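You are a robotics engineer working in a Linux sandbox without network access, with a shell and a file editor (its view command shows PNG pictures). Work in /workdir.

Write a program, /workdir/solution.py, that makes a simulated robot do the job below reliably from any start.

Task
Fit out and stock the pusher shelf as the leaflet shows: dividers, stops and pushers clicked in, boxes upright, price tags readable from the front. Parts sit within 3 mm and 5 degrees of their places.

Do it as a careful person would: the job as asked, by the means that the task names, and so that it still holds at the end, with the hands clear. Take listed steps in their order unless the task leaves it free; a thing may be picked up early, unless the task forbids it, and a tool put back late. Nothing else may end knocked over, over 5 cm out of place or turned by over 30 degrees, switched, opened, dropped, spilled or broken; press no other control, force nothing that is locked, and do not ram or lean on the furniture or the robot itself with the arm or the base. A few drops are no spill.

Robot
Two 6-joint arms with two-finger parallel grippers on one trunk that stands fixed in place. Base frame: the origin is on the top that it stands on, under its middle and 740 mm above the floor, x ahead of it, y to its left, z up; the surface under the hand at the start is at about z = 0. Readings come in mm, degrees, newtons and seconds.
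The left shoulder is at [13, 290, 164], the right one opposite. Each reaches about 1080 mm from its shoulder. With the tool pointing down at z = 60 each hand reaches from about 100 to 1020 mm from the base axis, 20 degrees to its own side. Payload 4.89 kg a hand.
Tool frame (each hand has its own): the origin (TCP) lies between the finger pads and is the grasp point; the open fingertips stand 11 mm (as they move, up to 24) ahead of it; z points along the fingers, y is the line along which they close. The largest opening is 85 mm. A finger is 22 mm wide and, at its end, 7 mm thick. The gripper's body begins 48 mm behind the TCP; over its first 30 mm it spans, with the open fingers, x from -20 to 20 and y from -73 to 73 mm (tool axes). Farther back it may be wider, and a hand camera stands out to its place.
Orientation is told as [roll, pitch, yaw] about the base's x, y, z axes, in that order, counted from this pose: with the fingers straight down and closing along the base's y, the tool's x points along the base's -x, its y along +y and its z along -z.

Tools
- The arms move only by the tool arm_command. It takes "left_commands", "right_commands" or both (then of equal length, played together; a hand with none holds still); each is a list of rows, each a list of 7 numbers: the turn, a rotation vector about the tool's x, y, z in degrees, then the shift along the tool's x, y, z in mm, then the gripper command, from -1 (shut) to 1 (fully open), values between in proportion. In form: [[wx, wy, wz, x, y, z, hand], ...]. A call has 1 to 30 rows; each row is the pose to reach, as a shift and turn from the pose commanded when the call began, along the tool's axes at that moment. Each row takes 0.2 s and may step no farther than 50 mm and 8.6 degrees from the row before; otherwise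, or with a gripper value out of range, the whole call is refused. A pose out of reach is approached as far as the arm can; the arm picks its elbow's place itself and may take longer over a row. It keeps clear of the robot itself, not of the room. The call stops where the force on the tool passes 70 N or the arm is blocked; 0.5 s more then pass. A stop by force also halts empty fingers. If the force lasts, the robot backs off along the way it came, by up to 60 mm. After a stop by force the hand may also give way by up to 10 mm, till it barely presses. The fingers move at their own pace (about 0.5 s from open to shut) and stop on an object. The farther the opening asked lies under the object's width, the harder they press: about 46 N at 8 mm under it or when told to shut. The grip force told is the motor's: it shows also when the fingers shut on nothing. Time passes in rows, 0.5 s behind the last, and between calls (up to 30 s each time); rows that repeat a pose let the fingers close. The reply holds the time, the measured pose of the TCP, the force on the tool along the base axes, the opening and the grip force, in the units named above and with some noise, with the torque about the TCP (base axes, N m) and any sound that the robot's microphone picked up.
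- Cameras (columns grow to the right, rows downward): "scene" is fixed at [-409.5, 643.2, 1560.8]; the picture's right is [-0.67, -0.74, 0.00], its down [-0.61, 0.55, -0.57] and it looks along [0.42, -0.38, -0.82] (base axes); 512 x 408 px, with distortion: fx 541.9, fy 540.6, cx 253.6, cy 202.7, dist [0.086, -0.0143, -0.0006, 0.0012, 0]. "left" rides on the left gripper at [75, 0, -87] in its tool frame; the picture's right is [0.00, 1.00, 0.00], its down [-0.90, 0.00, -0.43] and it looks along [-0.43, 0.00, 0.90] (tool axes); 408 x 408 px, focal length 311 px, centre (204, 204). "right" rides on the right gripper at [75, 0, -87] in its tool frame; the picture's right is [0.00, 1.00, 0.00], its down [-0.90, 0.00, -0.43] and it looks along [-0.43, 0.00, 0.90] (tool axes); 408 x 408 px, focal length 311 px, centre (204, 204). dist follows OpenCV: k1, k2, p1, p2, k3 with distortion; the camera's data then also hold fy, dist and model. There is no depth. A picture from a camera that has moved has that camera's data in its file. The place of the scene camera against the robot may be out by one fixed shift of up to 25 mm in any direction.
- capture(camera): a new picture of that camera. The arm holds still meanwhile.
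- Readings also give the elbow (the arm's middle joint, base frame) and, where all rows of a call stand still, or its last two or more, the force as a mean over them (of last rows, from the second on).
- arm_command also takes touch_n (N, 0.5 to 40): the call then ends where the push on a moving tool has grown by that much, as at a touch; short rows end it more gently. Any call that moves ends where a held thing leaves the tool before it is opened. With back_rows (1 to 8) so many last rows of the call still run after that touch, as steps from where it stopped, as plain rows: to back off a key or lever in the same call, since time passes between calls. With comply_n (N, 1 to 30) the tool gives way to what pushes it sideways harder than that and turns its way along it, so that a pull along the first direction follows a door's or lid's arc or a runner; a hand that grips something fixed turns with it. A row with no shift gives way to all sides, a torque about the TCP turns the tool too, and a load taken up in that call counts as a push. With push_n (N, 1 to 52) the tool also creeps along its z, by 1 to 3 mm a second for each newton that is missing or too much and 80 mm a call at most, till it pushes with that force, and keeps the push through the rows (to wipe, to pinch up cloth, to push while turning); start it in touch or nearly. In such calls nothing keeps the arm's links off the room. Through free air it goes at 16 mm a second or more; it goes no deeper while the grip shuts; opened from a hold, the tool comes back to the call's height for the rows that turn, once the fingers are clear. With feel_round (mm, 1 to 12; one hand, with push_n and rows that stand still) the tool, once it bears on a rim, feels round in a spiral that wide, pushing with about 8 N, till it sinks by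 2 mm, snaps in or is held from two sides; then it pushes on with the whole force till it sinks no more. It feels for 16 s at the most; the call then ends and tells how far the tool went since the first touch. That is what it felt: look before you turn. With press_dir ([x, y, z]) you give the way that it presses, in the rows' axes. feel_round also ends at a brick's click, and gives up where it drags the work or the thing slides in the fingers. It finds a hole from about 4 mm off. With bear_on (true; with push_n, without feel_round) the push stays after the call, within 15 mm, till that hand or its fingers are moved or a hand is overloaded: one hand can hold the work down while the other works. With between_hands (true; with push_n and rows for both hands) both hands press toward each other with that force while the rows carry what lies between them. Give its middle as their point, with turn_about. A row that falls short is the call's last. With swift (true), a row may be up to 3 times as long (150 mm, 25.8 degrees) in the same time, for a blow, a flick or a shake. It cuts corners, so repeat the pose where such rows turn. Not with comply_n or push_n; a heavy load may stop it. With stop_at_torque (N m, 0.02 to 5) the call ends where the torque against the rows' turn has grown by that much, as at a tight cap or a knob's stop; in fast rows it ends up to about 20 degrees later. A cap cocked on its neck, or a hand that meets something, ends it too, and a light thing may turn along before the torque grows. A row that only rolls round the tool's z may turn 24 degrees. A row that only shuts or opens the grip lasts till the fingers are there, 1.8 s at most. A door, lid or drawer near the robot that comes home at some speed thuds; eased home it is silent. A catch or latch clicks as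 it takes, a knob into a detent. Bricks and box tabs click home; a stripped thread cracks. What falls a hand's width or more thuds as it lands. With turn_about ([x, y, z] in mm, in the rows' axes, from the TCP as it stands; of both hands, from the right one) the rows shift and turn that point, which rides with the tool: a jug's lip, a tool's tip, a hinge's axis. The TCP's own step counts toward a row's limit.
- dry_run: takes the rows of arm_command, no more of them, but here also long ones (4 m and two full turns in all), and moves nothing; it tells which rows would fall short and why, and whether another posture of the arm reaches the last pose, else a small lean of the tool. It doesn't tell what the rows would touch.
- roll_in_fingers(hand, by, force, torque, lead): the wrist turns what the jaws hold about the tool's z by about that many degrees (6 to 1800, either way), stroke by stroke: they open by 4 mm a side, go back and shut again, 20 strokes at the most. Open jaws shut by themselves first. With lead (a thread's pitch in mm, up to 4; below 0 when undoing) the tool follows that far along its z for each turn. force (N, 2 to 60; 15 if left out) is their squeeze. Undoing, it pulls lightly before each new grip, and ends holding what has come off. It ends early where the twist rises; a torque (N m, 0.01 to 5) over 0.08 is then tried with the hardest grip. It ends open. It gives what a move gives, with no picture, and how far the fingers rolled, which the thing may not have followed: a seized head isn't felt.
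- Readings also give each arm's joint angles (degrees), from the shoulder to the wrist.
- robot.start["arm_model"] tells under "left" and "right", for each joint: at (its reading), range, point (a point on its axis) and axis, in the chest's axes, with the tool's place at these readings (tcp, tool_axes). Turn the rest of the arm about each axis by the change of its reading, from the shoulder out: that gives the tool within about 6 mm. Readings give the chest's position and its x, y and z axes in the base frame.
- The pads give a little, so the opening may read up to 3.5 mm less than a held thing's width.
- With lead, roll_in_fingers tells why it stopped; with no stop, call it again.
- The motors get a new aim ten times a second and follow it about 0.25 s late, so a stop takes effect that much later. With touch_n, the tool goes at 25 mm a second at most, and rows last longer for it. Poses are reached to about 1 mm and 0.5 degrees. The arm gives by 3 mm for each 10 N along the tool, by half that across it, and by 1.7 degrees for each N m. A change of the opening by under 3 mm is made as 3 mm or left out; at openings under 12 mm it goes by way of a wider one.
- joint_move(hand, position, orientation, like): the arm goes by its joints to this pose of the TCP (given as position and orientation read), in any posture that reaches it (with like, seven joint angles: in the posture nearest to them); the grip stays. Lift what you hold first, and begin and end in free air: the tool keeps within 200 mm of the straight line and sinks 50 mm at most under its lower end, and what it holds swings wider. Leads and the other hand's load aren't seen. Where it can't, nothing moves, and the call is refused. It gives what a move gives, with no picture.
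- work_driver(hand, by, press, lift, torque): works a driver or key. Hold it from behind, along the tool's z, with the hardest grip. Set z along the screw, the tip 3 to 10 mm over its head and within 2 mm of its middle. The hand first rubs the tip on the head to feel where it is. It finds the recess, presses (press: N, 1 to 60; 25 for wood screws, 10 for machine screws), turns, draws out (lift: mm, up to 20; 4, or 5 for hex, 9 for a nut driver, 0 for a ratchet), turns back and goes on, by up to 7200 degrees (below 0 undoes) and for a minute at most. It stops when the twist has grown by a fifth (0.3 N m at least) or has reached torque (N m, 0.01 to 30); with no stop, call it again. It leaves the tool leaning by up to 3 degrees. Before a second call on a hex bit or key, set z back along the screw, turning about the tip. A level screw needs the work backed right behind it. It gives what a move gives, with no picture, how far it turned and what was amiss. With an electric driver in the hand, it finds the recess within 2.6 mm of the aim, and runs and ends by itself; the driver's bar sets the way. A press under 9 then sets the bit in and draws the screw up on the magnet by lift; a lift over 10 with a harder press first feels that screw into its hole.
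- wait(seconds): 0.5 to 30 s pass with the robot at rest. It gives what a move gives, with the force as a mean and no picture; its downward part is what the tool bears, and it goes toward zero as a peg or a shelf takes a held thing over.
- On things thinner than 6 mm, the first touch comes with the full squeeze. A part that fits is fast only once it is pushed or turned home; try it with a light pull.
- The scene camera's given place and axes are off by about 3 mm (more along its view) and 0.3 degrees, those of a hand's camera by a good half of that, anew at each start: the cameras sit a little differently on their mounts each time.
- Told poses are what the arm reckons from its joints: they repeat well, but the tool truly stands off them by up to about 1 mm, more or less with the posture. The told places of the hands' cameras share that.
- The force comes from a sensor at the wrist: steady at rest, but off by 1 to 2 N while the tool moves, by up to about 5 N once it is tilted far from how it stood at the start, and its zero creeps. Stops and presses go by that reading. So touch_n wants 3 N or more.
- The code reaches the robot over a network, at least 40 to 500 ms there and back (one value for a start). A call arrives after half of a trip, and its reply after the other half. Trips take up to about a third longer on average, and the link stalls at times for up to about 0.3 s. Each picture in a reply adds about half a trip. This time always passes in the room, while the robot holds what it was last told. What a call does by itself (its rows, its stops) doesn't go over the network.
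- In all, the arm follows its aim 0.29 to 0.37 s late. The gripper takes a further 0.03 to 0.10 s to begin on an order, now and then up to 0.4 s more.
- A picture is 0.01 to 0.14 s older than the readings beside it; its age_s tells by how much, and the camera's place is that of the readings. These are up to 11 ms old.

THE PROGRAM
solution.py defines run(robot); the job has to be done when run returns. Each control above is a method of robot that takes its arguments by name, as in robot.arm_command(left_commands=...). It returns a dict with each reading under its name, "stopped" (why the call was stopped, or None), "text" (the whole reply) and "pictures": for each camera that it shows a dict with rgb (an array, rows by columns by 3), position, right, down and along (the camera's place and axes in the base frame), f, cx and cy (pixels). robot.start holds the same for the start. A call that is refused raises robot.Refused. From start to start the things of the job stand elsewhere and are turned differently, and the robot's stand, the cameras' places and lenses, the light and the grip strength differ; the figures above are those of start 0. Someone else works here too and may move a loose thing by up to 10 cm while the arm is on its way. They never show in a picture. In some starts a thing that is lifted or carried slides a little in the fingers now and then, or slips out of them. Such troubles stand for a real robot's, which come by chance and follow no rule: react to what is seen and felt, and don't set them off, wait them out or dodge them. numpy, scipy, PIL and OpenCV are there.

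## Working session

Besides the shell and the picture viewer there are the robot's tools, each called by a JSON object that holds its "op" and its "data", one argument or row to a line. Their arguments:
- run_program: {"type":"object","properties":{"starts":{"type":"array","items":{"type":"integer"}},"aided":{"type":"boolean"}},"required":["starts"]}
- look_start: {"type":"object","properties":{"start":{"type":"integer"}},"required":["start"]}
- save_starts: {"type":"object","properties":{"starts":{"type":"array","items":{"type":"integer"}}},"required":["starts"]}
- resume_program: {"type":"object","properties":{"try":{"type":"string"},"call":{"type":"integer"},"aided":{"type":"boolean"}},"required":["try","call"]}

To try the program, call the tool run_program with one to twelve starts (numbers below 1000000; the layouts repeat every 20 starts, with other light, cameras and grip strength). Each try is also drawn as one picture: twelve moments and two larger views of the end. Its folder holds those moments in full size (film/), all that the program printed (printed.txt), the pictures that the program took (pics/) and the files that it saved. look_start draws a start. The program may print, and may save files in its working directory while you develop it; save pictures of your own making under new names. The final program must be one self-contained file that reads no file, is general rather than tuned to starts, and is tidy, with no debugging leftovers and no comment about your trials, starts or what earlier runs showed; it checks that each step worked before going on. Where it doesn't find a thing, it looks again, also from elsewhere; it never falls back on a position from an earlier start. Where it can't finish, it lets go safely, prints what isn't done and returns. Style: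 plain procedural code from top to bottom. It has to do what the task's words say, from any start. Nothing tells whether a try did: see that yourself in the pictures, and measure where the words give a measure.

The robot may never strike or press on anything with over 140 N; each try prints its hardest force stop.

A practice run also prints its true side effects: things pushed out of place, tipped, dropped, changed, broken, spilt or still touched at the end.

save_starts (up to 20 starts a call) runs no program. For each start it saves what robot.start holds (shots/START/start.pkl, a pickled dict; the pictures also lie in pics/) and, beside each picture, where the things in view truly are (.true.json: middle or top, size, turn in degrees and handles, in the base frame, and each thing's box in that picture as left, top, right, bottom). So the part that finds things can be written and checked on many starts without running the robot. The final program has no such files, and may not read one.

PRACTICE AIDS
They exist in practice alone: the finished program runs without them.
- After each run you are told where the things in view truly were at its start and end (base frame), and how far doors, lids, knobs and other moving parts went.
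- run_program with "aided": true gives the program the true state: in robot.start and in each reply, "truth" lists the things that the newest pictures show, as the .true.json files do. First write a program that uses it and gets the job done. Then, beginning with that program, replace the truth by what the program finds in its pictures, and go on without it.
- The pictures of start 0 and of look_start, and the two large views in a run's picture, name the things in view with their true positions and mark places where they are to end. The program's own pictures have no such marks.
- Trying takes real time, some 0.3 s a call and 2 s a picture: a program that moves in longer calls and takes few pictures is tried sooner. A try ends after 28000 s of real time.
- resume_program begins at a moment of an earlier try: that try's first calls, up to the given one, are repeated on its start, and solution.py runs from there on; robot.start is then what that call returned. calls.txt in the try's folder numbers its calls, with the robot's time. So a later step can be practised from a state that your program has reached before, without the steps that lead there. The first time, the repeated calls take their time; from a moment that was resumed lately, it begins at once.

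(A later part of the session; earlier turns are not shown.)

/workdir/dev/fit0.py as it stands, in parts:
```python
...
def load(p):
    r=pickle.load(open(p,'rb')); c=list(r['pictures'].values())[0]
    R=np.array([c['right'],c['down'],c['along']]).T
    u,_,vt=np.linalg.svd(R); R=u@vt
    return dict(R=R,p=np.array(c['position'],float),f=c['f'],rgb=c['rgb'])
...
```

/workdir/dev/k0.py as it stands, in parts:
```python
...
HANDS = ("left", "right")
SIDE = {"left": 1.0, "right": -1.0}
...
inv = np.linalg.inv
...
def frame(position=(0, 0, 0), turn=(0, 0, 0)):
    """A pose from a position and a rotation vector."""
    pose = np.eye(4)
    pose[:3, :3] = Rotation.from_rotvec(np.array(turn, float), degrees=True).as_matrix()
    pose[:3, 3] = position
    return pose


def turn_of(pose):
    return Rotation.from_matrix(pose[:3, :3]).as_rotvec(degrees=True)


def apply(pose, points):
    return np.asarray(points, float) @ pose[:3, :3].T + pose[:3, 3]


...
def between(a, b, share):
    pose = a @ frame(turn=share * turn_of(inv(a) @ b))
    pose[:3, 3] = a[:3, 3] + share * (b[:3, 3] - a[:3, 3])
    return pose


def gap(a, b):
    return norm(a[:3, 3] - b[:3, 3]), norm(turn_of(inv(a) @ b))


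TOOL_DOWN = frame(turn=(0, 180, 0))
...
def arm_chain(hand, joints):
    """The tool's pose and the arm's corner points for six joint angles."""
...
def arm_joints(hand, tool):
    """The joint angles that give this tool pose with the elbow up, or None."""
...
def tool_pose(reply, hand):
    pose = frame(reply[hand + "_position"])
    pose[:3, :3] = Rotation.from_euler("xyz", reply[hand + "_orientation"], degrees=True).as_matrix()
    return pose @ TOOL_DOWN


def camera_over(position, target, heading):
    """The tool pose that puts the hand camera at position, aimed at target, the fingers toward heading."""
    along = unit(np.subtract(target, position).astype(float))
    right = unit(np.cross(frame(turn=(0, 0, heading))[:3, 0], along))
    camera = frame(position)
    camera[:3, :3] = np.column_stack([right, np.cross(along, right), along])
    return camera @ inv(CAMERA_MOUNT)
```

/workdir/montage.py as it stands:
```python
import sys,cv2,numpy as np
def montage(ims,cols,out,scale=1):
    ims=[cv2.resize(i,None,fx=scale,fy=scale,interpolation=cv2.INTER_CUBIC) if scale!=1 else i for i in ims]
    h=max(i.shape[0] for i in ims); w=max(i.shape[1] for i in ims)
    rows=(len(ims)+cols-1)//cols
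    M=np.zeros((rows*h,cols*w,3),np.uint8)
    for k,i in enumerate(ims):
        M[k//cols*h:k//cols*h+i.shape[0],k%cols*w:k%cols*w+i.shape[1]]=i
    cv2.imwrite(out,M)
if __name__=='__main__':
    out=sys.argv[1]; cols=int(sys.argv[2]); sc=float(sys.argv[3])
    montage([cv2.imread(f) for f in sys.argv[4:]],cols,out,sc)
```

```bash
cd /workdir; cat dev/k0.py > solution.py; cat >> solution.py <<'E'
import pickle
S={}
def send(robot,h,path,g=1):
    poses=[]; a=tool_pose(S['last'],h)
    for b in path:
        d,w=gap(a,b); n=int(max(1,np.ceil(d/47),np.ceil(w/8.2)))
        poses+=[between(a,b,k/n) for k in range(1,n+1)]; a=b
    while poses:
        a=inv(tool_pose(S['last'],h)); part,poses=poses[:20],poses[20:]
        r=robot.arm_command(**{h+'_commands':[[*map(float,turn_of(a@p)),*map(float,(a@p)[:3,3]),g] for p in part]})
        S['last']=r
        if r['stopped'] or gap(tool_pose(r,h),part[-1])[0]>5:
            print('short',h,r['stopped'],gap(tool_pose(r,h),part[-1]),part[-1][:3,3]); return
def go(robot,h,T):
    a=tool_pose(S['last'],h); q0=arm_joints(h,a); q1=arm_joints(h,T)
    if q1 is None: print('no ik',h,T[:3,3]); return
    n=int(max(1,np.ceil(abs(q1-q0).max()/25))); path=[]
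    for k in range(1,n+1):
        P=arm_chain(h,q0+(q1-q0)*k/n)[-1]; P[2,3]=a[2,3]+(T[2,3]-a[2,3])*k/n; path.append(P)
    send(robot,h,path)
def run(robot):
    S['last']=robot.start; pics=[]
    for h in HANDS:
        a=tool_pose(S['last'],h); a[2,3]=max(a[2,3],340); send(robot,h,[a])
    park={h:frame((330,SIDE[h]*640,340))@TOOL_DOWN for h in HANDS}
    go(robot,'right',park['right'])
    for h in HANDS:
        s=np.array([1,SIDE[h],1])
        views=[((330,0,430),(330,0,0),0),((250,40,300),(330,0,0),-70),((300,-120,290),(330,-20,0),70),((400,220,400),(370,220,0),0),((400,460,400),(370,460,0),0),((340,520,380),(210,500,0),0),((320,300,380),(190,300,0),0),((210,100,380),(160,90,0),0)]
        if h=='left': views.insert(1,((300,-60,300),(520,-80,70),0))
        for c,t,y in views:
            go(robot,h,camera_over(c*s,t*s,y*SIDE[h]))
            r=robot.capture(camera=h); pics.append((h,r['pictures'][h],{k:v for k,v in S['last'].items() if k not in('pictures','text')}))
        if h=='left': go(robot,h,park[h])
    pickle.dump(pics,open('survey.pkl','wb'))
E
```

```text
(no output)
```

{"op": "run_program", "data": {
  "starts": [0,5,7,9,15,16,17,19]
}}

```text
start 0: the program ran to its end; ended at 53 s after 38 calls; force stops 0; side effects: none; picture: runs/008_start0/film.png
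truly, at the start (base frame, mm): mini zip bag box middle [281.0, -316.0, 45.0], turned -99.0 degrees; mini zip bag box middle [458.0, -319.0, 45.0], turned -152.0 degrees; red price tag middle [255.0, -480.0, 8.0], turned -62.0 degrees; ice cube bag box middle [368.0, -343.0, 45.0], turned 179.0 degrees; ice cube bag box middle [477.0, -429.0, 45.0], turned -71.0 degrees; blue price tag middle [107.0, -138.0, 8.0], turned -106.0 degrees; bag clip box middle [286.0, -239.0, 45.0], turned -49.0 degrees; bag clip box middle [414.0, -228.0, 45.0], turned -86.0 degrees; green price tag middle [334.0, -403.0, 8.0], turned -93.0 degrees; shelf divider middle [113.0, 114.0, 27.0], turned 31.0 degrees; shelf divider middle [202.0, 207.0, 27.0], turned -5.0 degrees; shelf divider middle [303.0, 220.0, 27.0], turned -4.0 degrees; shelf divider middle [420.0, 188.0, 27.0], turned -14.0 degrees; lane pusher middle [233.0, 346.0, 18.0], turned 29.0 degrees; front stop middle [439.0, 311.0, 18.0], turned -6.0 degrees; lane pusher middle [299.0, 337.0, 33.0], turned -90.0 degrees
truly, at the end (base frame, mm): mini zip bag box middle [281.0, -316.0, 45.0], turned -99.0 degrees; mini zip bag box middle [458.0, -319.0, 45.0], turned -152.0 degrees; red price tag middle [255.0, -480.0, 8.0], turned -62.0 degrees; ice cube bag box middle [368.0, -343.0, 45.0], turned 179.0 degrees; ice cube bag box middle [477.0, -429.0, 45.0], turned -71.0 degrees; blue price tag middle [107.0, -138.0, 8.0], turned -106.0 degrees; bag clip box middle [286.0, -239.0, 45.0], turned -49.0 degrees; bag clip box middle [414.0, -228.0, 45.0], turned -86.0 degrees; green price tag middle [334.0, -403.0, 8.0], turned -93.0 degrees; shelf divider middle [113.0, 114.0, 27.0], turned 31.0 degrees; shelf divider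 middle [202.0, 207.0, 27.0], turned -5.0 degrees; shelf divider middle [303.0, 220.0, 27.0], turned -4.0 degrees; shelf divider middle [420.0, 188.0, 27.0], turned -14.0 degrees; front stop middle [164.0, 338.0, 18.0], turned -28.0 degrees; lane pusher middle [233.0, 346.0, 18.0], turned 29.0 degrees; front stop middle [439.0, 311.0, 18.0], turned -6.0 degrees

start 5: the program ran to its end; ended at 54 s after 38 calls; force stops 0; side effects: none; picture: runs/008_start5/film.png
truly, at the start (base frame, mm): mini zip bag box middle [325.0, -287.0, 45.0], turned -92.0 degrees; mini zip bag box middle [408.0, -279.0, 45.0], turned -75.0 degrees; red price tag middle [179.0, -386.0, 8.0], turned 169.0 degrees; ice cube bag box middle [286.0, -432.0, 45.0], turned 24.0 degrees; ice cube bag box middle [437.0, -411.0, 45.0], turned -88.0 degrees; blue price tag middle [193.0, -168.0, 8.0], turned -99.0 degrees; bag clip box middle [300.0, -209.0, 45.0], turned -63.0 degrees; bag clip box middle [367.0, -196.0, 45.0], turned -98.0 degrees; shelf divider middle [135.0, 203.0, 27.0], turned -6.0 degrees; shelf divider middle [221.0, 199.0, 27.0], turned -29.0 degrees; shelf divider middle [330.0, 261.0, 27.0], turned -8.0 degrees; shelf divider middle [403.0, 251.0, 27.0], turned 12.0 degrees; front stop middle [220.0, 448.0, 6.0], turned -172.0 degrees; lane pusher middle [223.0, 355.0, 18.0], turned -165.0 degrees; front stop middle [376.0, 383.0, 18.0], turned -24.0 degrees; lane pusher middle [316.0, 383.0, 33.0], turned -93.0 degrees
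truly, at the end (base frame, mm): mini zip bag box middle [325.0, -287.0, 45.0], turned -92.0 degrees; mini zip bag box middle [408.0, -279.0, 45.0], turned -75.0 degrees; red price tag middle [179.0, -386.0, 8.0], turned 169.0 degrees; ice cube bag box middle [437.0, -411.0, 45.0], turned -88.0 degrees; blue price tag middle [193.0, -168.0, 8.0], turned -99.0 degrees; bag clip box middle [300.0, -209.0, 45.0], turned -63.0 degrees; bag clip box middle [367.0, -196.0, 45.0], turned -98.0 degrees; green price tag middle [90.0, -235.0, 8.0], turned -110.0 degrees; shelf divider middle [135.0, 203.0, 27.0], turned -6.0 degrees; shelf divider middle [221.0, 199.0, 27.0], turned -29.0 degrees; shelf divider middle [330.0, 261.0, 27.0], turned -8.0 degrees; shelf divider middle [403.0, 251.0, 27.0], turned 12.0 degrees; lane pusher middle [223.0, 355.0, 18.0], turned -165.0 degrees; front stop middle [376.0, 383.0, 18.0], turned -24.0 degrees; lane pusher middle [316.0, 383.0, 33.0], turned -93.0 degrees; front stop middle [284.0, 453.0, 6.0], turned 90.0 degrees

start 7: the program ran to its end; ended at 56 s after 38 calls; force stops 0; side effects: none; picture: runs/008_start7/film.png
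truly, at the start (base frame, mm): mini zip bag box middle [291.0, -384.0, 45.0], turned -76.0 degrees; mini zip bag box middle [464.0, -379.0, 45.0], turned -82.0 degrees; ice cube bag box middle [321.0, -545.0, 45.0], turned -88.0 degrees; ice cube bag box middle [440.0, -462.0, 45.0], turned -2.0 degrees; blue price tag middle [160.0, -252.0, 8.0], turned -77.0 degrees; bag clip box middle [278.0, -304.0, 45.0], turned -84.0 degrees; bag clip box middle [400.0, -303.0, 45.0], turned -64.0 degrees; shelf divider middle [126.0, 34.0, 27.0], turned 12.0 degrees; shelf divider middle [228.0, 154.0, 27.0], turned 35.0 degrees; shelf divider middle [332.0, 139.0, 5.0], turned -174.0 degrees; shelf divider middle [389.0, 160.0, 27.0], turned 2.0 degrees; front stop middle [202.0, 310.0, 6.0], turned 6.0 degrees; lane pusher middle [135.0, 266.0, 33.0], turned -89.0 degrees; front stop middle [292.0, 389.0, 18.0], turned 2.0 degrees; lane pusher middle [307.0, 279.0, 33.0], turned -101.0 degrees; front stop middle [498.0, 284.0, 6.0], turned -29.0 degrees
truly, at the end (base frame, mm): mini zip bag box middle [291.0, -384.0, 45.0], turned -76.0 degrees; mini zip bag box middle [464.0, -379.0, 45.0], turned -82.0 degrees; red price tag middle [182.0, -494.0, 8.0], turned -100.0 degrees; ice cube bag box middle [321.0, -545.0, 45.0], turned -88.0 degrees; ice cube bag box middle [440.0, -462.0, 45.0], turned -2.0 degrees; blue price tag middle [160.0, -252.0, 8.0], turned -77.0 degrees; bag clip box middle [278.0, -304.0, 45.0], turned -84.0 degrees; bag clip box middle [400.0, -303.0, 45.0], turned -64.0 degrees; green price tag middle [238.0, -430.0, 8.0], turned -95.0 degrees; shelf divider middle [126.0, 34.0, 27.0], turned 12.0 degrees; shelf divider middle [228.0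, 154.0, 27.0], turned 35.0 degrees; shelf divider middle [332.0, 139.0, 5.0], turned -174.0 degrees; shelf divider middle [389.0, 160.0, 27.0], turned 2.0 degrees; front stop middle [202.0, 310.0, 6.0], turned 6.0 degrees; lane pusher middle [135.0, 266.0, 33.0], turned -89.0 degrees; lane pusher middle [307.0, 279.0, 33.0], turned -101.0 degrees

start 9: the program ran to its end; ended at 55 s after 38 calls; force stops 0; side effects: none; picture: runs/008_start9/film.png
truly, at the start (base frame, mm): mini zip bag box middle [426.0, -131.0, 45.0], turned -100.0 degrees; mini zip bag box middle [465.0, -254.0, 45.0], turned -100.0 degrees; ice cube bag box middle [375.0, -257.0, 45.0], turned -107.0 degrees; ice cube bag box middle [451.0, -356.0, 45.0], turned -63.0 degrees; bag clip box middle [277.0, -149.0, 45.0], turned -98.0 degrees; bag clip box middle [494.0, -127.0, 45.0], turned -120.0 degrees; green price tag middle [130.0, -265.0, 8.0], turned -149.0 degrees; shelf divider middle [248.0, 310.0, 27.0], turned 16.0 degrees; shelf divider middle [328.0, 312.0, 27.0], turned -11.0 degrees; shelf divider middle [480.0, 204.0, 27.0], turned 2.0 degrees; front stop middle [226.0, 539.0, 6.0], turned -148.0 degrees; lane pusher middle [204.0, 361.0, 33.0], turned -177.0 degrees; front stop middle [251.0, 446.0, 18.0], turned -14.0 degrees; lane pusher middle [315.0, 445.0, 33.0], turned -85.0 degrees; front stop middle [466.0, 502.0, 18.0], turned 16.0 degrees; lane pusher middle [409.0, 298.0, 33.0], turned -121.0 degrees
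truly, at the end (base frame, mm): mini zip bag box middle [426.0, -131.0, 45.0], turned -100.0 degrees; mini zip bag box middle [465.0, -254.0, 45.0], turned -100.0 degrees; red price tag middle [299.0, -259.0, 8.0], turned -55.0 degrees; ice cube bag box middle [375.0, -257.0, 45.0], turned -107.0 degrees; ice cube bag box middle [451.0, -356.0, 45.0], turned -63.0 degrees; blue price tag middle [146.0, -106.0, 8.0], turned -72.0 degrees; bag clip box middle [277.0, -149.0, 45.0], turned -98.0 degrees; bag clip box middle [494.0, -127.0, 45.0], turned -120.0 degrees; green price tag middle [130.0, -265.0, 8.0], turned -149.0 degrees; shelf divider middle [101.0, 248.0, 27.0], turned 1.0 degrees; shelf divider middle [248.0, 310.0, 27.0], turned 16.0 degrees; shelf divider middle [328.0, 312.0, 27.0], turned -11.0 degrees; shelf divider middle [480.0, 204.0, 27.0], turned 2.0 degrees; front stop middle [226.0, 539.0, 6.0], turned -148.0 degrees; lane pusher middle [204.0, 361.0, 33.0], turned -177.0 degrees; front stop middle [251.0, 446.0, 18.0], turned -14.0 degrees

start 15: the program ran to its end; ended at 61 s after 38 calls; force stops 0; side effects: none; picture: runs/008_start15/film.png
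truly, at the start (base frame, mm): mini zip bag box middle [301.0, -349.0, 45.0], turned -99.0 degrees; mini zip bag box middle [451.0, -301.0, 45.0], turned -69.0 degrees; red price tag middle [184.0, -425.0, 8.0], turned 86.0 degrees; ice cube bag box middle [429.0, -469.0, 45.0], turned -75.0 degrees; ice cube bag box middle [394.0, -387.0, 45.0], turned -94.0 degrees; bag clip box middle [286.0, -253.0, 45.0], turned -114.0 degrees; bag clip box middle [375.0, -231.0, 45.0], turned -37.0 degrees; green price tag middle [138.0, -308.0, 8.0], turned -96.0 degrees; shelf divider middle [168.0, 172.0, 27.0], turned -20.0 degrees; shelf divider middle [311.0, 198.0, 27.0], turned 7.0 degrees; shelf divider middle [390.0, 223.0, 5.0], turned -19.0 degrees; front stop middle [270.0, 450.0, 18.0], turned 29.0 degrees; front stop middle [310.0, 406.0, 18.0], turned 8.0 degrees; lane pusher middle [253.0, 330.0, 33.0], turned -60.0 degrees; front stop middle [389.0, 414.0, 6.0], turned -1.0 degrees; lane pusher middle [361.0, 352.0, 18.0], turned 105.0 degrees
truly, at the end (base frame, mm): mini zip bag box middle [301.0, -349.0, 45.0], turned -99.0 degrees; mini zip bag box middle [451.0, -301.0, 45.0], turned -69.0 degrees; red price tag middle [184.0, -425.0, 8.0], turned 86.0 degrees; ice cube bag box middle [429.0, -469.0, 45.0], turned -75.0 degrees; ice cube bag box middle [394.0, -387.0, 45.0], turned -94.0 degrees; blue price tag middle [167.0, -226.0, 8.0], turned -74.0 degrees; bag clip box middle [286.0, -253.0, 45.0], turned -114.0 degrees; bag clip box middle [375.0, -231.0, 45.0], turned -37.0 degrees; green price tag middle [138.0, -308.0, 8.0], turned -96.0 degrees; shelf divider middle [168.0, 172.0, 27.0], turned -20.0 degrees; shelf divider middle [255.0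, 205.0, 27.0], turned 7.0 degrees; shelf divider middle [311.0, 198.0, 27.0], turned 7.0 degrees; shelf divider middle [390.0, 223.0, 5.0], turned -19.0 degrees; front stop middle [270.0, 450.0, 18.0], turned 29.0 degrees; lane pusher middle [140.0, 307.0, 33.0], turned -97.0 degrees; front stop middle [310.0, 406.0, 18.0], turned 8.0 degrees

start 16: the program ran to its end; ended at 70 s after 38 calls; force stops 0; side effects: none; picture: runs/008_start16/film.png
truly, at the start (base frame, mm): mini zip bag box middle [311.0, -246.0, 45.0], turned 175.0 degrees; mini zip bag box middle [455.0, -157.0, 45.0], turned -121.0 degrees; red price tag middle [121.0, -201.0, 8.0], turned 11.0 degrees; ice cube bag box middle [309.0, -324.0, 45.0], turned -113.0 degrees; ice cube bag box middle [457.0, -333.0, 45.0], turned -92.0 degrees; blue price tag middle [207.0, -154.0, 8.0], turned -111.0 degrees; bag clip box middle [308.0, -181.0, 45.0], turned -97.0 degrees; bag clip box middle [389.0, -123.0, 45.0], turned -105.0 degrees; green price tag middle [231.0, -293.0, 8.0], turned -77.0 degrees; shelf divider middle [204.0, 225.0, 27.0], turned -25.0 degrees; shelf divider middle [271.0, 288.0, 27.0], turned 0.0 degrees; shelf divider middle [330.0, 304.0, 27.0], turned 5.0 degrees; shelf divider middle [383.0, 280.0, 27.0], turned 9.0 degrees; front stop middle [139.0, 510.0, 18.0], turned -5.0 degrees; lane pusher middle [209.0, 379.0, 18.0], turned -7.0 degrees; front stop middle [234.0, 465.0, 6.0], turned 123.0 degrees
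truly, at the end (base frame, mm): mini zip bag box middle [311.0, -246.0, 45.0], turned 175.0 degrees; mini zip bag box middle [455.0, -157.0, 45.0], turned -121.0 degrees; red price tag middle [121.0, -201.0, 8.0], turned 11.0 degrees; blue price tag middle [207.0, -154.0, 8.0], turned -111.0 degrees; bag clip box middle [308.0, -181.0, 45.0], turned -97.0 degrees; bag clip box middle [389.0, -123.0, 45.0], turned -105.0 degrees; green price tag middle [231.0, -293.0, 8.0], turned -77.0 degrees; shelf divider middle [204.0, 225.0, 27.0], turned -25.0 degrees; shelf divider middle [271.0, 288.0, 27.0], turned 0.0 degrees; shelf divider middle [330.0, 304.0, 27.0], turned 5.0 degrees; shelf divider middle [383.0, 280.0, 27.0], turned 9.0 degrees; front stop middle [139.0, 510.0, 18.0], turned -5.0 degrees; lane pusher middle [209.0, 379.0, 18.0], turned -7.0 degrees; front stop middle [234.0, 465.0, 6.0], turned 123.0 degrees; lane pusher middle [304.0, 429.0, 33.0], turned -89.0 degrees; front stop middle [366.0, 488.0, 18.0], turned 5.0 degrees

start 17: the program ran to its end; ended at 56 s after 38 calls; force stops 0; side effects: none; picture: runs/008_start17/film.png
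truly, at the start (base frame, mm): mini zip bag box middle [295.0, -328.0, 45.0], turned -103.0 degrees; mini zip bag box middle [411.0, -330.0, 45.0], turned -86.0 degrees; red price tag middle [207.0, -439.0, 8.0], turned -121.0 degrees; ice cube bag box middle [306.0, -464.0, 45.0], turned 16.0 degrees; ice cube bag box middle [395.0, -414.0, 45.0], turned -79.0 degrees; blue price tag middle [111.0, -199.0, 8.0], turned -74.0 degrees; bag clip box middle [313.0, -236.0, 45.0], turned -74.0 degrees; bag clip box middle [384.0, -247.0, 45.0], turned -97.0 degrees; green price tag middle [185.0, -320.0, 8.0], turned 175.0 degrees; shelf divider middle [203.0, 221.0, 27.0], turned 28.0 degrees; shelf divider middle [292.0, 217.0, 27.0], turned 3.0 degrees; shelf divider middle [329.0, 210.0, 27.0], turned 1.0 degrees; shelf divider middle [407.0, 206.0, 27.0], turned -18.0 degrees; lane pusher middle [222.0, 342.0, 33.0], turned -74.0 degrees; front stop middle [285.0, 405.0, 18.0], turned -3.0 degrees; lane pusher middle [317.0, 340.0, 33.0], turned -92.0 degrees
truly, at the end (base frame, mm): mini zip bag box middle [295.0, -328.0, 45.0], turned -103.0 degrees; mini zip bag box middle [411.0, -330.0, 45.0], turned -86.0 degrees; red price tag middle [207.0, -439.0, 8.0], turned -121.0 degrees; ice cube bag box middle [306.0, -464.0, 45.0], turned 16.0 degrees; ice cube bag box middle [395.0, -414.0, 45.0], turned -79.0 degrees; blue price tag middle [111.0, -199.0, 8.0], turned -74.0 degrees; bag clip box middle [313.0, -236.0, 45.0], turned -74.0 degrees; bag clip box middle [384.0, -247.0, 45.0], turned -97.0 degrees; green price tag middle [185.0, -320.0, 8.0], turned 175.0 degrees; shelf divider middle [203.0, 221.0, 27.0], turned 28.0 degrees; shelf divider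 middle [292.0, 217.0, 27.0], turned 3.0 degrees; shelf divider middle [329.0, 210.0, 27.0], turned 1.0 degrees; shelf divider middle [407.0, 206.0, 27.0], turned -18.0 degrees; lane pusher middle [222.0, 342.0, 33.0], turned -74.0 degrees; lane pusher middle [317.0, 340.0, 33.0], turned -92.0 degrees; front stop middle [415.0, 313.0, 18.0], turned -3.0 degrees

start 19: the program ran to its end; ended at 65 s after 38 calls; force stops 0; side effects: none; picture: runs/008_start19/film.png
truly, at the start (base frame, mm): mini zip bag box middle [287.0, -332.0, 45.0], turned -75.0 degrees; mini zip bag box middle [403.0, -348.0, 45.0], turned -97.0 degrees; red price tag middle [347.0, -345.0, 8.0], turned -89.0 degrees; ice cube bag box middle [283.0, -456.0, 45.0], turned -55.0 degrees; ice cube bag box middle [421.0, -450.0, 45.0], turned 65.0 degrees; blue price tag middle [111.0, -163.0, 8.0], turned -84.0 degrees; bag clip box middle [312.0, -244.0, 45.0], turned -69.0 degrees; bag clip box middle [411.0, -260.0, 45.0], turned -82.0 degrees; shelf divider middle [123.0, 89.0, 27.0], turned -9.0 degrees; shelf divider middle [240.0, 200.0, 5.0], turned 6.0 degrees; shelf divider middle [334.0, 213.0, 5.0], turned 13.0 degrees; shelf divider middle [456.0, 203.0, 27.0], turned -13.0 degrees; lane pusher middle [92.0, 298.0, 33.0], turned -99.0 degrees; front stop middle [387.0, 438.0, 18.0], turned 2.0 degrees; lane pusher middle [268.0, 345.0, 33.0], turned -75.0 degrees; front stop middle [309.0, 413.0, 18.0], turned 39.0 degrees
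truly, at the end (base frame, mm): mini zip bag box middle [287.0, -332.0, 45.0], turned -75.0 degrees; mini zip bag box middle [403.0, -348.0, 45.0], turned -97.0 degrees; red price tag middle [347.0, -345.0, 8.0], turned -89.0 degrees; ice cube bag box middle [283.0, -456.0, 45.0], turned -55.0 degrees; blue price tag middle [111.0, -163.0, 8.0], turned -84.0 degrees; bag clip box middle [312.0, -244.0, 45.0], turned -69.0 degrees; bag clip box middle [411.0, -260.0, 45.0], turned -82.0 degrees; green price tag middle [117.0, -295.0, 8.0], turned -87.0 degrees; shelf divider middle [123.0, 89.0, 27.0], turned -9.0 degrees; shelf divider middle [240.0, 200.0, 5.0], turned 6.0 degrees; shelf divider middle [334.0, 213.0, 5.0], turned 13.0 degrees; shelf divider middle [456.0, 203.0, 27.0], turned -13.0 degrees; lane pusher middle [92.0, 298.0, 33.0], turned -99.0 degrees; front stop middle [387.0, 438.0, 18.0], turned 2.0 degrees; lane pusher middle [403.0, 337.0, 33.0], turned -87.0 degrees; leaflet middle [564.0, -122.0, 133.0], turned -95.0 degrees
```

```bash
cd /workdir; ls -ld --time-style=full-iso runs/*/survey.pkl; cat runs/008_start0/printed.txt
```

```text
-rw-r--r-- 1 agent agent 8513685 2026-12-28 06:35:48.867029755 +0000 runs/008_start0/survey.pkl
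-rw-r--r-- 1 agent agent 8513685 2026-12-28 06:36:14.435030689 +0000 runs/008_start15/survey.pkl
-rw-r--r-- 1 agent agent 8513685 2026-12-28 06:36:09.387030505 +0000 runs/008_start16/survey.pkl
-rw-r--r-- 1 agent agent 8513685 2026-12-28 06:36:04.304312282 +0000 runs/008_start17/survey.pkl
-rw-r--r-- 1 agent agent 8513685 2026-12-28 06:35:59.421388533 +0000 runs/008_start19/survey.pkl
-rw-r--r-- 1 agent agent 8513685 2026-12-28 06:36:03.608667184 +0000 runs/008_start5/survey.pkl
-rw-r--r-- 1 agent agent 8514348 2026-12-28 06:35:49.576270790 +0000 runs/008_start7/survey.pkl
-rw-r--r-- 1 agent agent 8513685 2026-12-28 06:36:10.182411532 +0000 runs/008_start9/survey.pkl
```

```bash
cd /workdir; mkdir -p data; for s in 0 5 7 9 15 16 17 19; do mv runs/008_start$s/survey.pkl data/survey$s.pkl; done; df -h /workdir | tail -1; python3 - <<'E'
import pickle,cv2,numpy as np
from montage import montage
P=pickle.load(open('data/survey19.pkl','rb'))
montage([p[1]['rgb'][::-1,::-1,::-1] for p in P],6,'view/a.png',0.8)
ims=[]
for s in (0,5,7,9,15,16,17,19):
    P=pickle.load(open(f'data/survey{s}.pkl','rb')); ims+=[P[k][1]['rgb'][::-1,::-1,::-1] for k in (1,7,15)]
montage(ims,6,'view/b.png',0.8)
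E
```

```text
/dev/vda        252G  1.6G   80G   2% /
```

View /workdir/view/a.png

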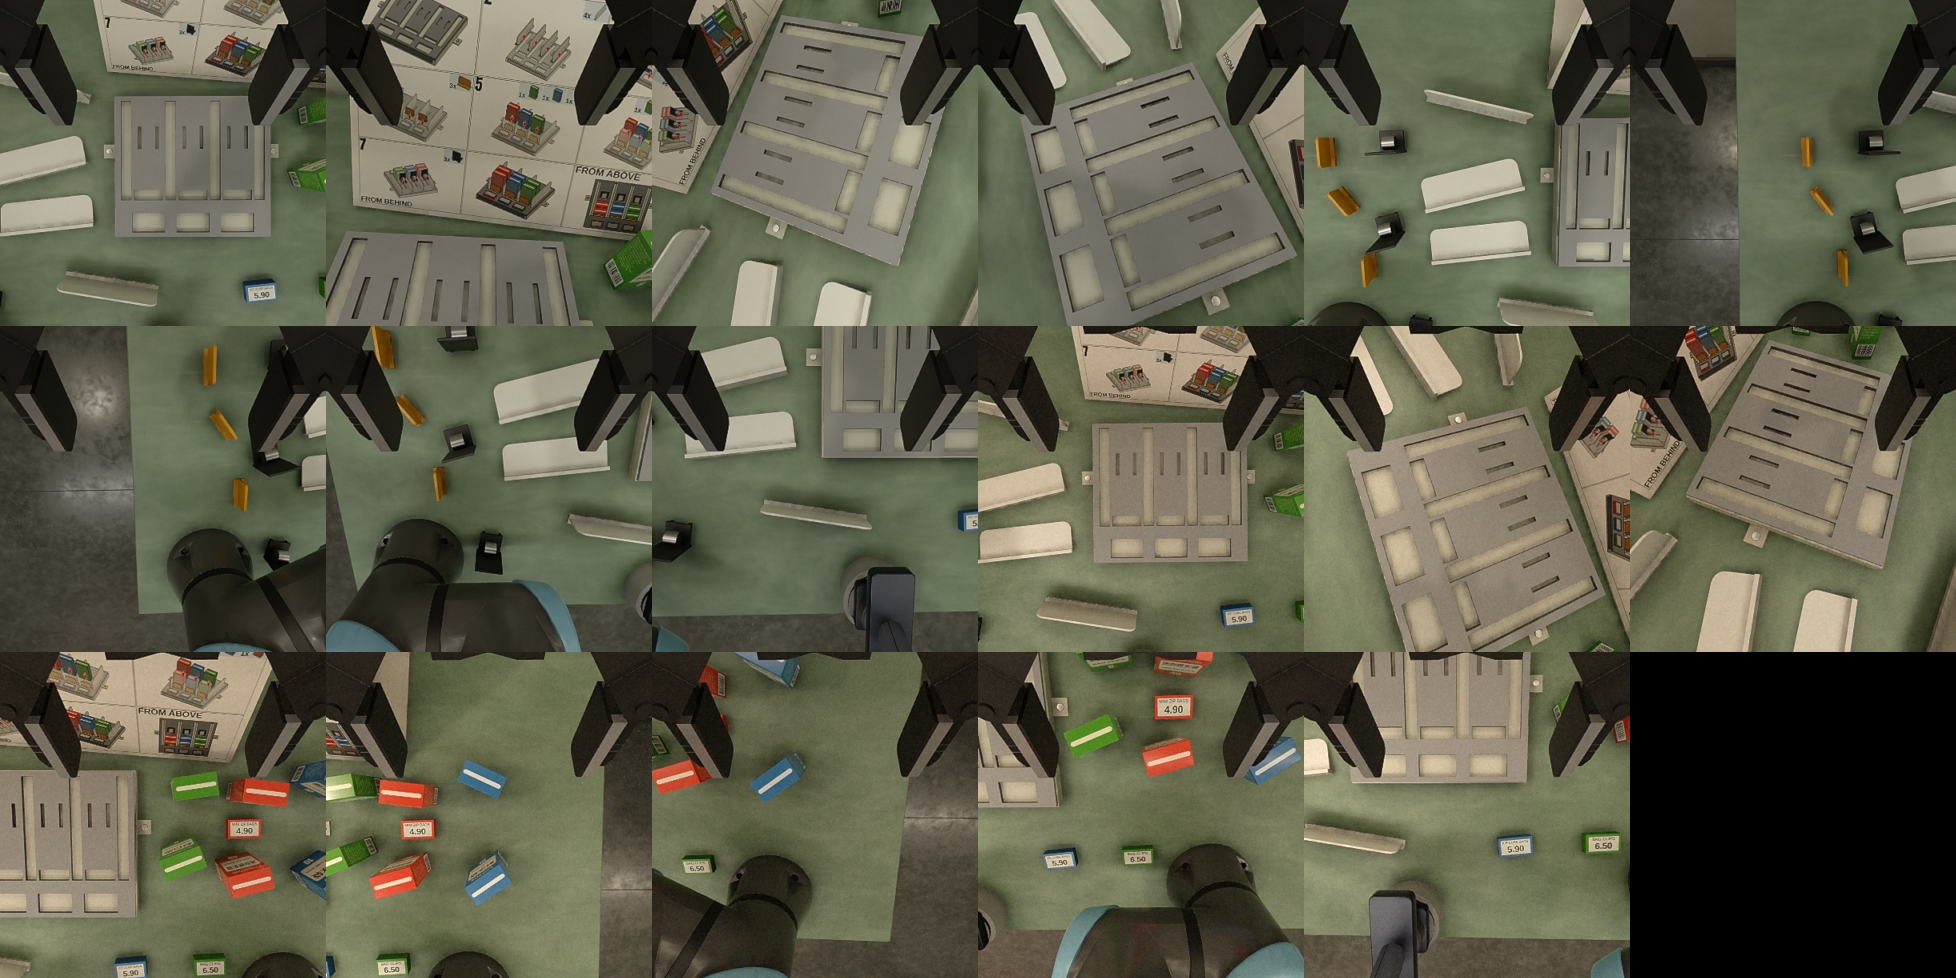

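View /workdir/view/b.png

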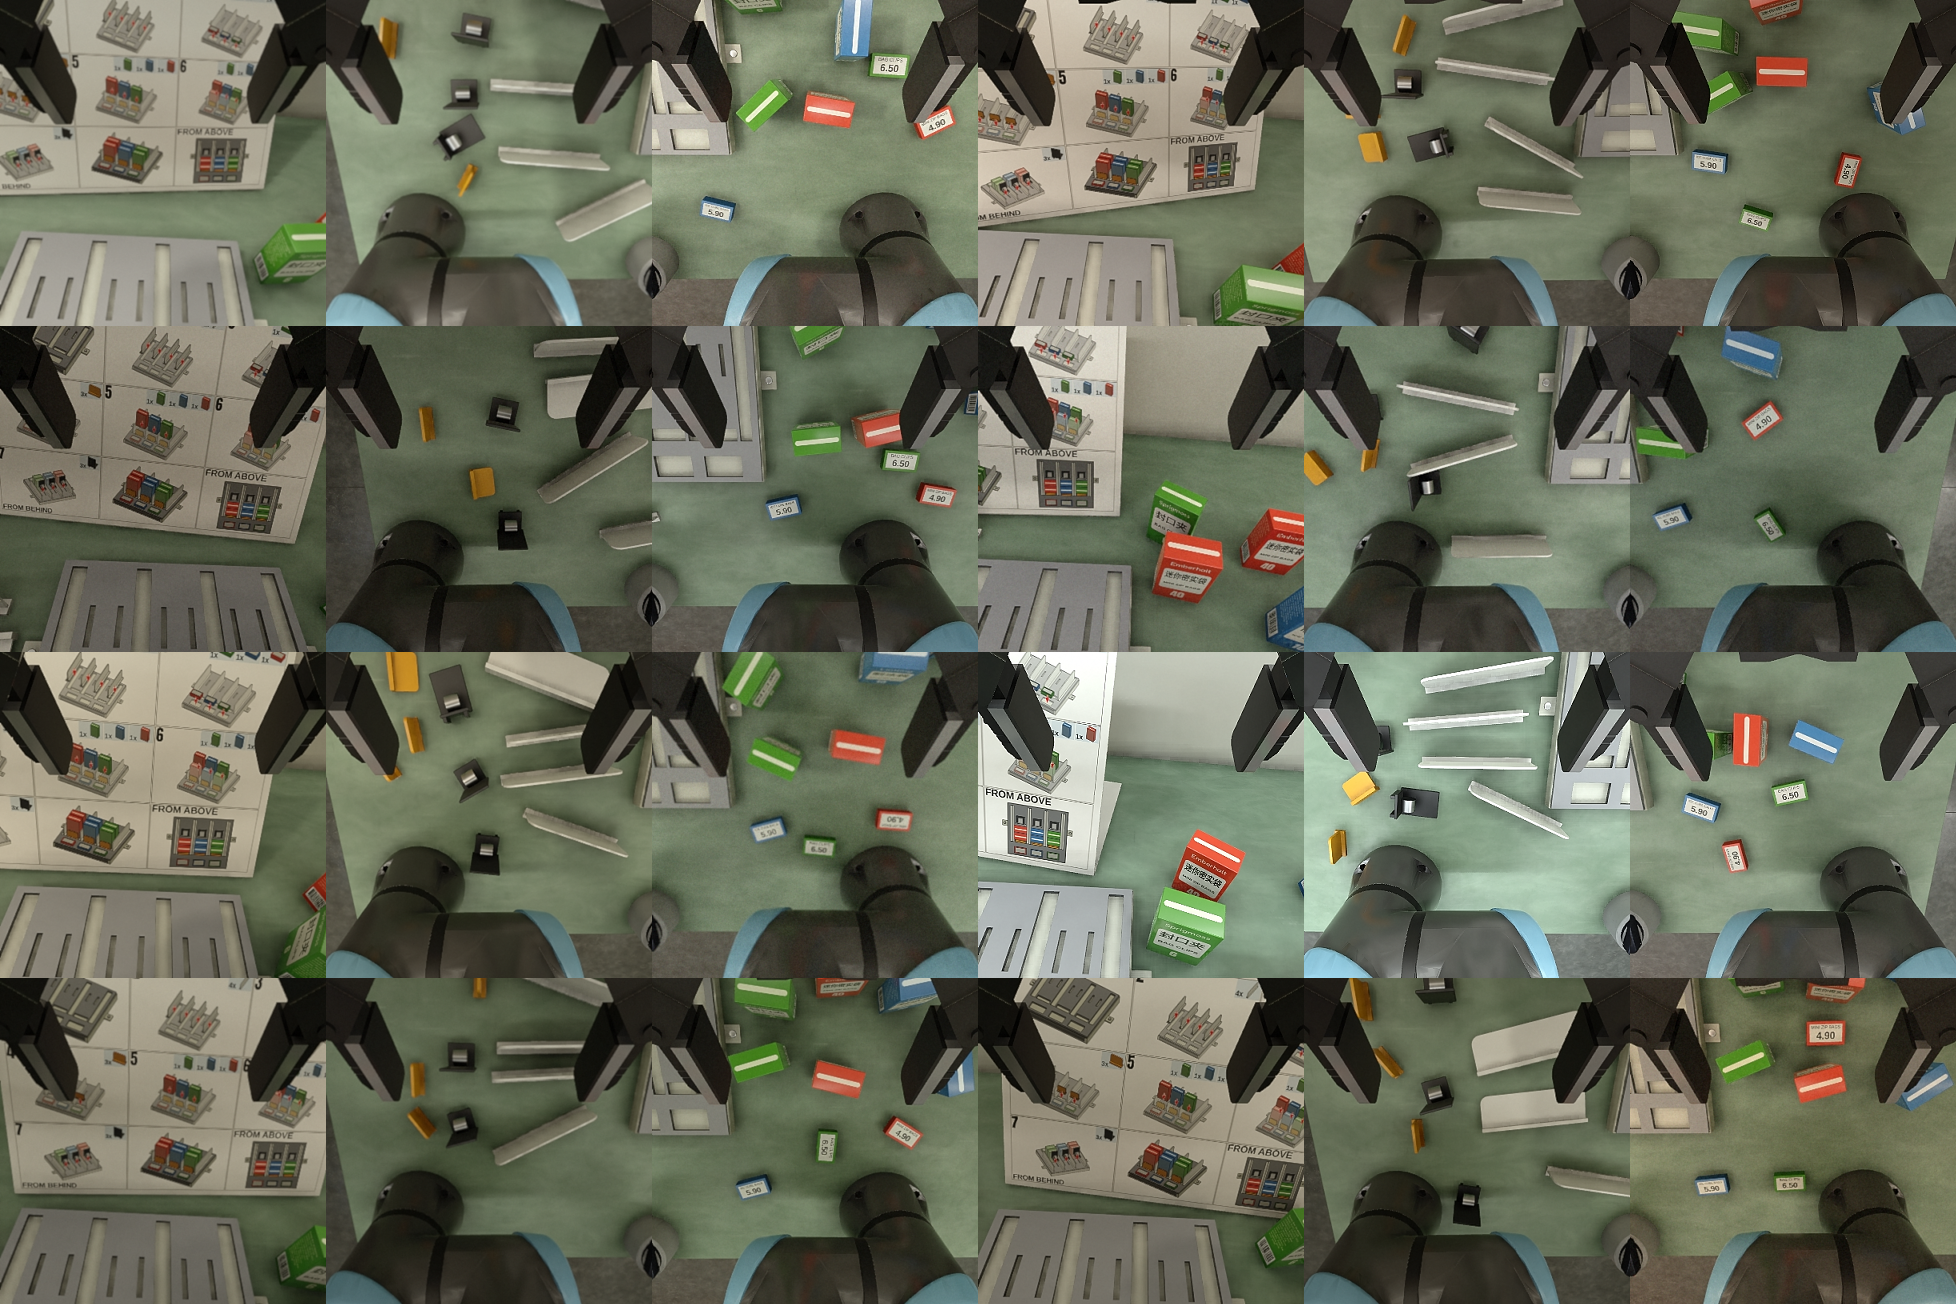

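```bash
cd /workdir; cat > dev/m0.py <<'E'
from k0 import *
def solid(corners):
    corners = np.array(corners, float)
    return {"corners": corners, "planes": np.unique(ConvexHull(corners).equations.round(4) + 0.0, axis=0)}
def block(xs, ys, zs):
    return solid(list(itertools.product(xs, ys, zs)))
def prism(outline, axis, ends):
    return solid([np.insert(np.array(point, float), axis, end) for point in outline for end in ends])
def blade(half, low, high, radius):
    arc = [(half - radius + radius * np.cos(a), high - radius + radius * np.sin(a)) for a in np.radians([0, 30, 60, 90])]
    return [(s * x, z) for x, z in [(half, low)] + arc for s in (-1, 1)]
def ring(centre, radius, count=12):
    angles = np.arange(count) * 2 * np.pi / count
    return np.column_stack([np.cos(angles), np.sin(angles)]) * radius + centre
def mk(q):
    return {
 'divider':[block((-q['dl'],q['dl']),(-q['dw'],q['dw']),(0,q['df'])),prism(blade(q['db'],q['df'],q['dh'],q['dr']),1,(-q['dt'],q['dt']))],
 'stop':[block((-q['sw'],q['sw']),(-q['sl'],q['sl']),(0,q['sf'])),prism(blade(q['sb'],q['sf'],q['sh'],q['sr']),0,(-q['st'],q['st']))],
 'pusher':[block((q['p0'],q['p1']),(-q['pw'],q['pw']),(q['pz'],q['ph'])),block((q['p1'],q['b1']),(-q['bw'],q['bw']),(q['pz'],q['bh'])),block((q['r0'],q['r1']),(q['ri'],q['ro']),(0,q['pz'])),block((q['r0'],q['r1']),(-q['ro'],-q['ri']),(0,q['pz'])),prism(ring((q['cx'],q['cz']),q['cr']),1,(-q['cw'],q['cw']))],
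 'tag':[block((-15,15),(-26,26),(0,16))],'box':[block((-15,15),(-28,28),(0,90))]}
Q=dict(dl=80,dw=8,df=6,db=78,dh=54,dr=14,dt=2,sw=8,sl=23,sf=6,sb=23,sh=36,sr=6,st=2,p0=-18,p1=-14,pw=22,pz=6,ph=66,b1=18,bw=18,bh=10,r0=-18,r1=18,ri=11.5,ro=16.5,cx=-2,cz=22,cr=12,cw=10)
def cam(c):
    T=frame(c['position']); T[:3,:3]=Rotation.from_matrix(np.array([c['right'],c['down'],c['along']]).T).as_matrix(); return T
def proj(T,P,f=311.2):
    X=apply(inv(T),P); return X[...,:2]/np.maximum(X[...,2:],1)*f+203.5
E
cat > dev/t4.py <<'E'
import sys,pickle,json; sys.path.insert(0,'dev')
from m0 import *
M=mk(Q); out={}
def lab(t):
    n=t['name']; k='divider' if 'divider' in n else 'stop' if 'stop' in n else 'pusher' if 'pusher' in n else 'tag' if 'tag' in n else 'box'
    c={'divider':'white','stop':'orange','pusher':'black'}.get(k) or ('red' if 'zip' in n or 'red' in n else 'blue' if 'ice' in n or 'blue' in n else 'green')
    return k,c
for s in (0,5,7,9,15,16,17,19):
    P=pickle.load(open(f'data/survey{s}.pkl','rb')); tr=json.load(open(f'shots/{s}/pics/000_scene.true.json'))['things']
    for h in HANDS:
        px={}
        for i,(hh,c,r) in enumerate(P):
            if hh!=h: continue
            T=cam(c); im=cv2.GaussianBlur(c['rgb'].astype('f4'),(0,0),.8); L=np.zeros((408,408),int); cnt=np.zeros((408,408),int); ms=[]
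            free=np.ones((408,408),bool); free[235:,:110]=0; free[235:,300:]=0; free[385:]=0
            for t in tr:
                if t['tilt']: continue
                k,col=lab(t); X=frame([*t['centre'][:2],0],(0,0,t['yaw']+90)); m=np.zeros((408,408),'u1')
                for so in M[k][:4]: cv2.fillConvexPoly(m,cv2.convexHull(np.clip(proj(T,apply(X,so['corners'])),-3000,3000).round().astype('i4')),1)
                cnt+=cv2.dilate(m,np.ones((9,9)))>0; ms.append((col,m))
            for col,m in ms:
                px.setdefault(col,[]).append(im[(cv2.erode(m,np.ones((5,5)))>0)&free&(cnt==1)])
                px.setdefault('table',[]).append(im[(cv2.dilate(m,np.ones((25,25)))>0)&free&(cnt==0)])
            if i in(0,9): px.setdefault('shelf',[]).append(im[150:260,150:230].reshape(-1,3))
        out[s,h]={k:np.vstack(v) for k,v in px.items()}
pickle.dump(out,open('data/px.pkl','wb'))
cols=dict(table=(0,120,0),white=(255,255,255),orange=(0,160,255),black=(255,0,255),red=(0,0,255),blue=(255,80,0),green=(0,255,0),shelf=(255,255,0))
ims=[]
for key,d in out.items():
    t=np.median(np.log(d['table']+8),0); im=np.zeros((400,480,3),'u1')
    print(key,np.exp(t).round()-8,'white',(lambda v:np.round([v[0]-v[1],v[2]-v[1],v[1]],2))(np.median(np.log(d['white']+8),0)-t) if len(d['white']) else '','shelf',(lambda v:np.round([v[0]-v[1],v[2]-v[1],v[1]],2))(np.median(np.log(d['shelf']+8),0)-t))
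    for k in ['table','shelf','white','orange','black','red','blue','green']:
        v=d[k]
        if not len(v): continue
        v=np.log(v[np.random.randint(len(v),size=2500)]+8)-t
        x=((v[:,0]-v[:,1])*200+180).astype(int).clip(0,479); y=(170-(v[:,2]-v[:,1])*200).astype(int).clip(0,399); im[y,x]=cols[k]
    im[170,::4]=90; im[::4,180]=90; im[0]=255; im[:,0]=255; ims.append(im)
sys.path.insert(0,'.'); from montage import montage
montage(ims,4,'view/a.png')
E
python3 dev/t4.py
```

```text
(0, 'left') [121. 133. 107.] white [0.1  0.09 0.2 ] shelf [0.11 0.15 0.16]
(0, 'right') [125. 135. 108.] white [0.1  0.09 0.16] shelf [0.1  0.16 0.24]
(5, 'left') [104. 111.  87.] white [0.11 0.1  0.23] shelf [0.11 0.17 0.25]
(5, 'right') [84. 90. 68.] white [0.1  0.1  0.23] shelf [0.1  0.18 0.24]
(7, 'left') [79. 87. 67.] white [0.11 0.09 0.17] shelf [0.12 0.16 0.14]
(7, 'right') [ 90. 102.  81.] white [0.12 0.11 0.13] shelf [0.12 0.17 0.22]
(9, 'left') [ 90. 102.  81.] white [0.13 0.11 0.19] shelf [0.13 0.18 0.2 ]
(9, 'right') [79. 91. 72.] white [0.13 0.13 0.18] shelf [0.13 0.17 0.3 ]
(15, 'left') [102. 110.  84.] white [0.1  0.08 0.15] shelf [0.11 0.15 0.18]
(15, 'right') [ 95. 107.  81.] white [0.11 0.09 0.19] shelf [0.12 0.18 0.23]
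(16, 'left') [120. 141. 121.] white [0.12 0.08 0.22] shelf [0.12 0.14 0.14]Traceback (most recent call last):
  File "/workdir/dev/t4.py", line 33, in <module>
    v=d[k]
      ~^^^
KeyError: 'black'
```

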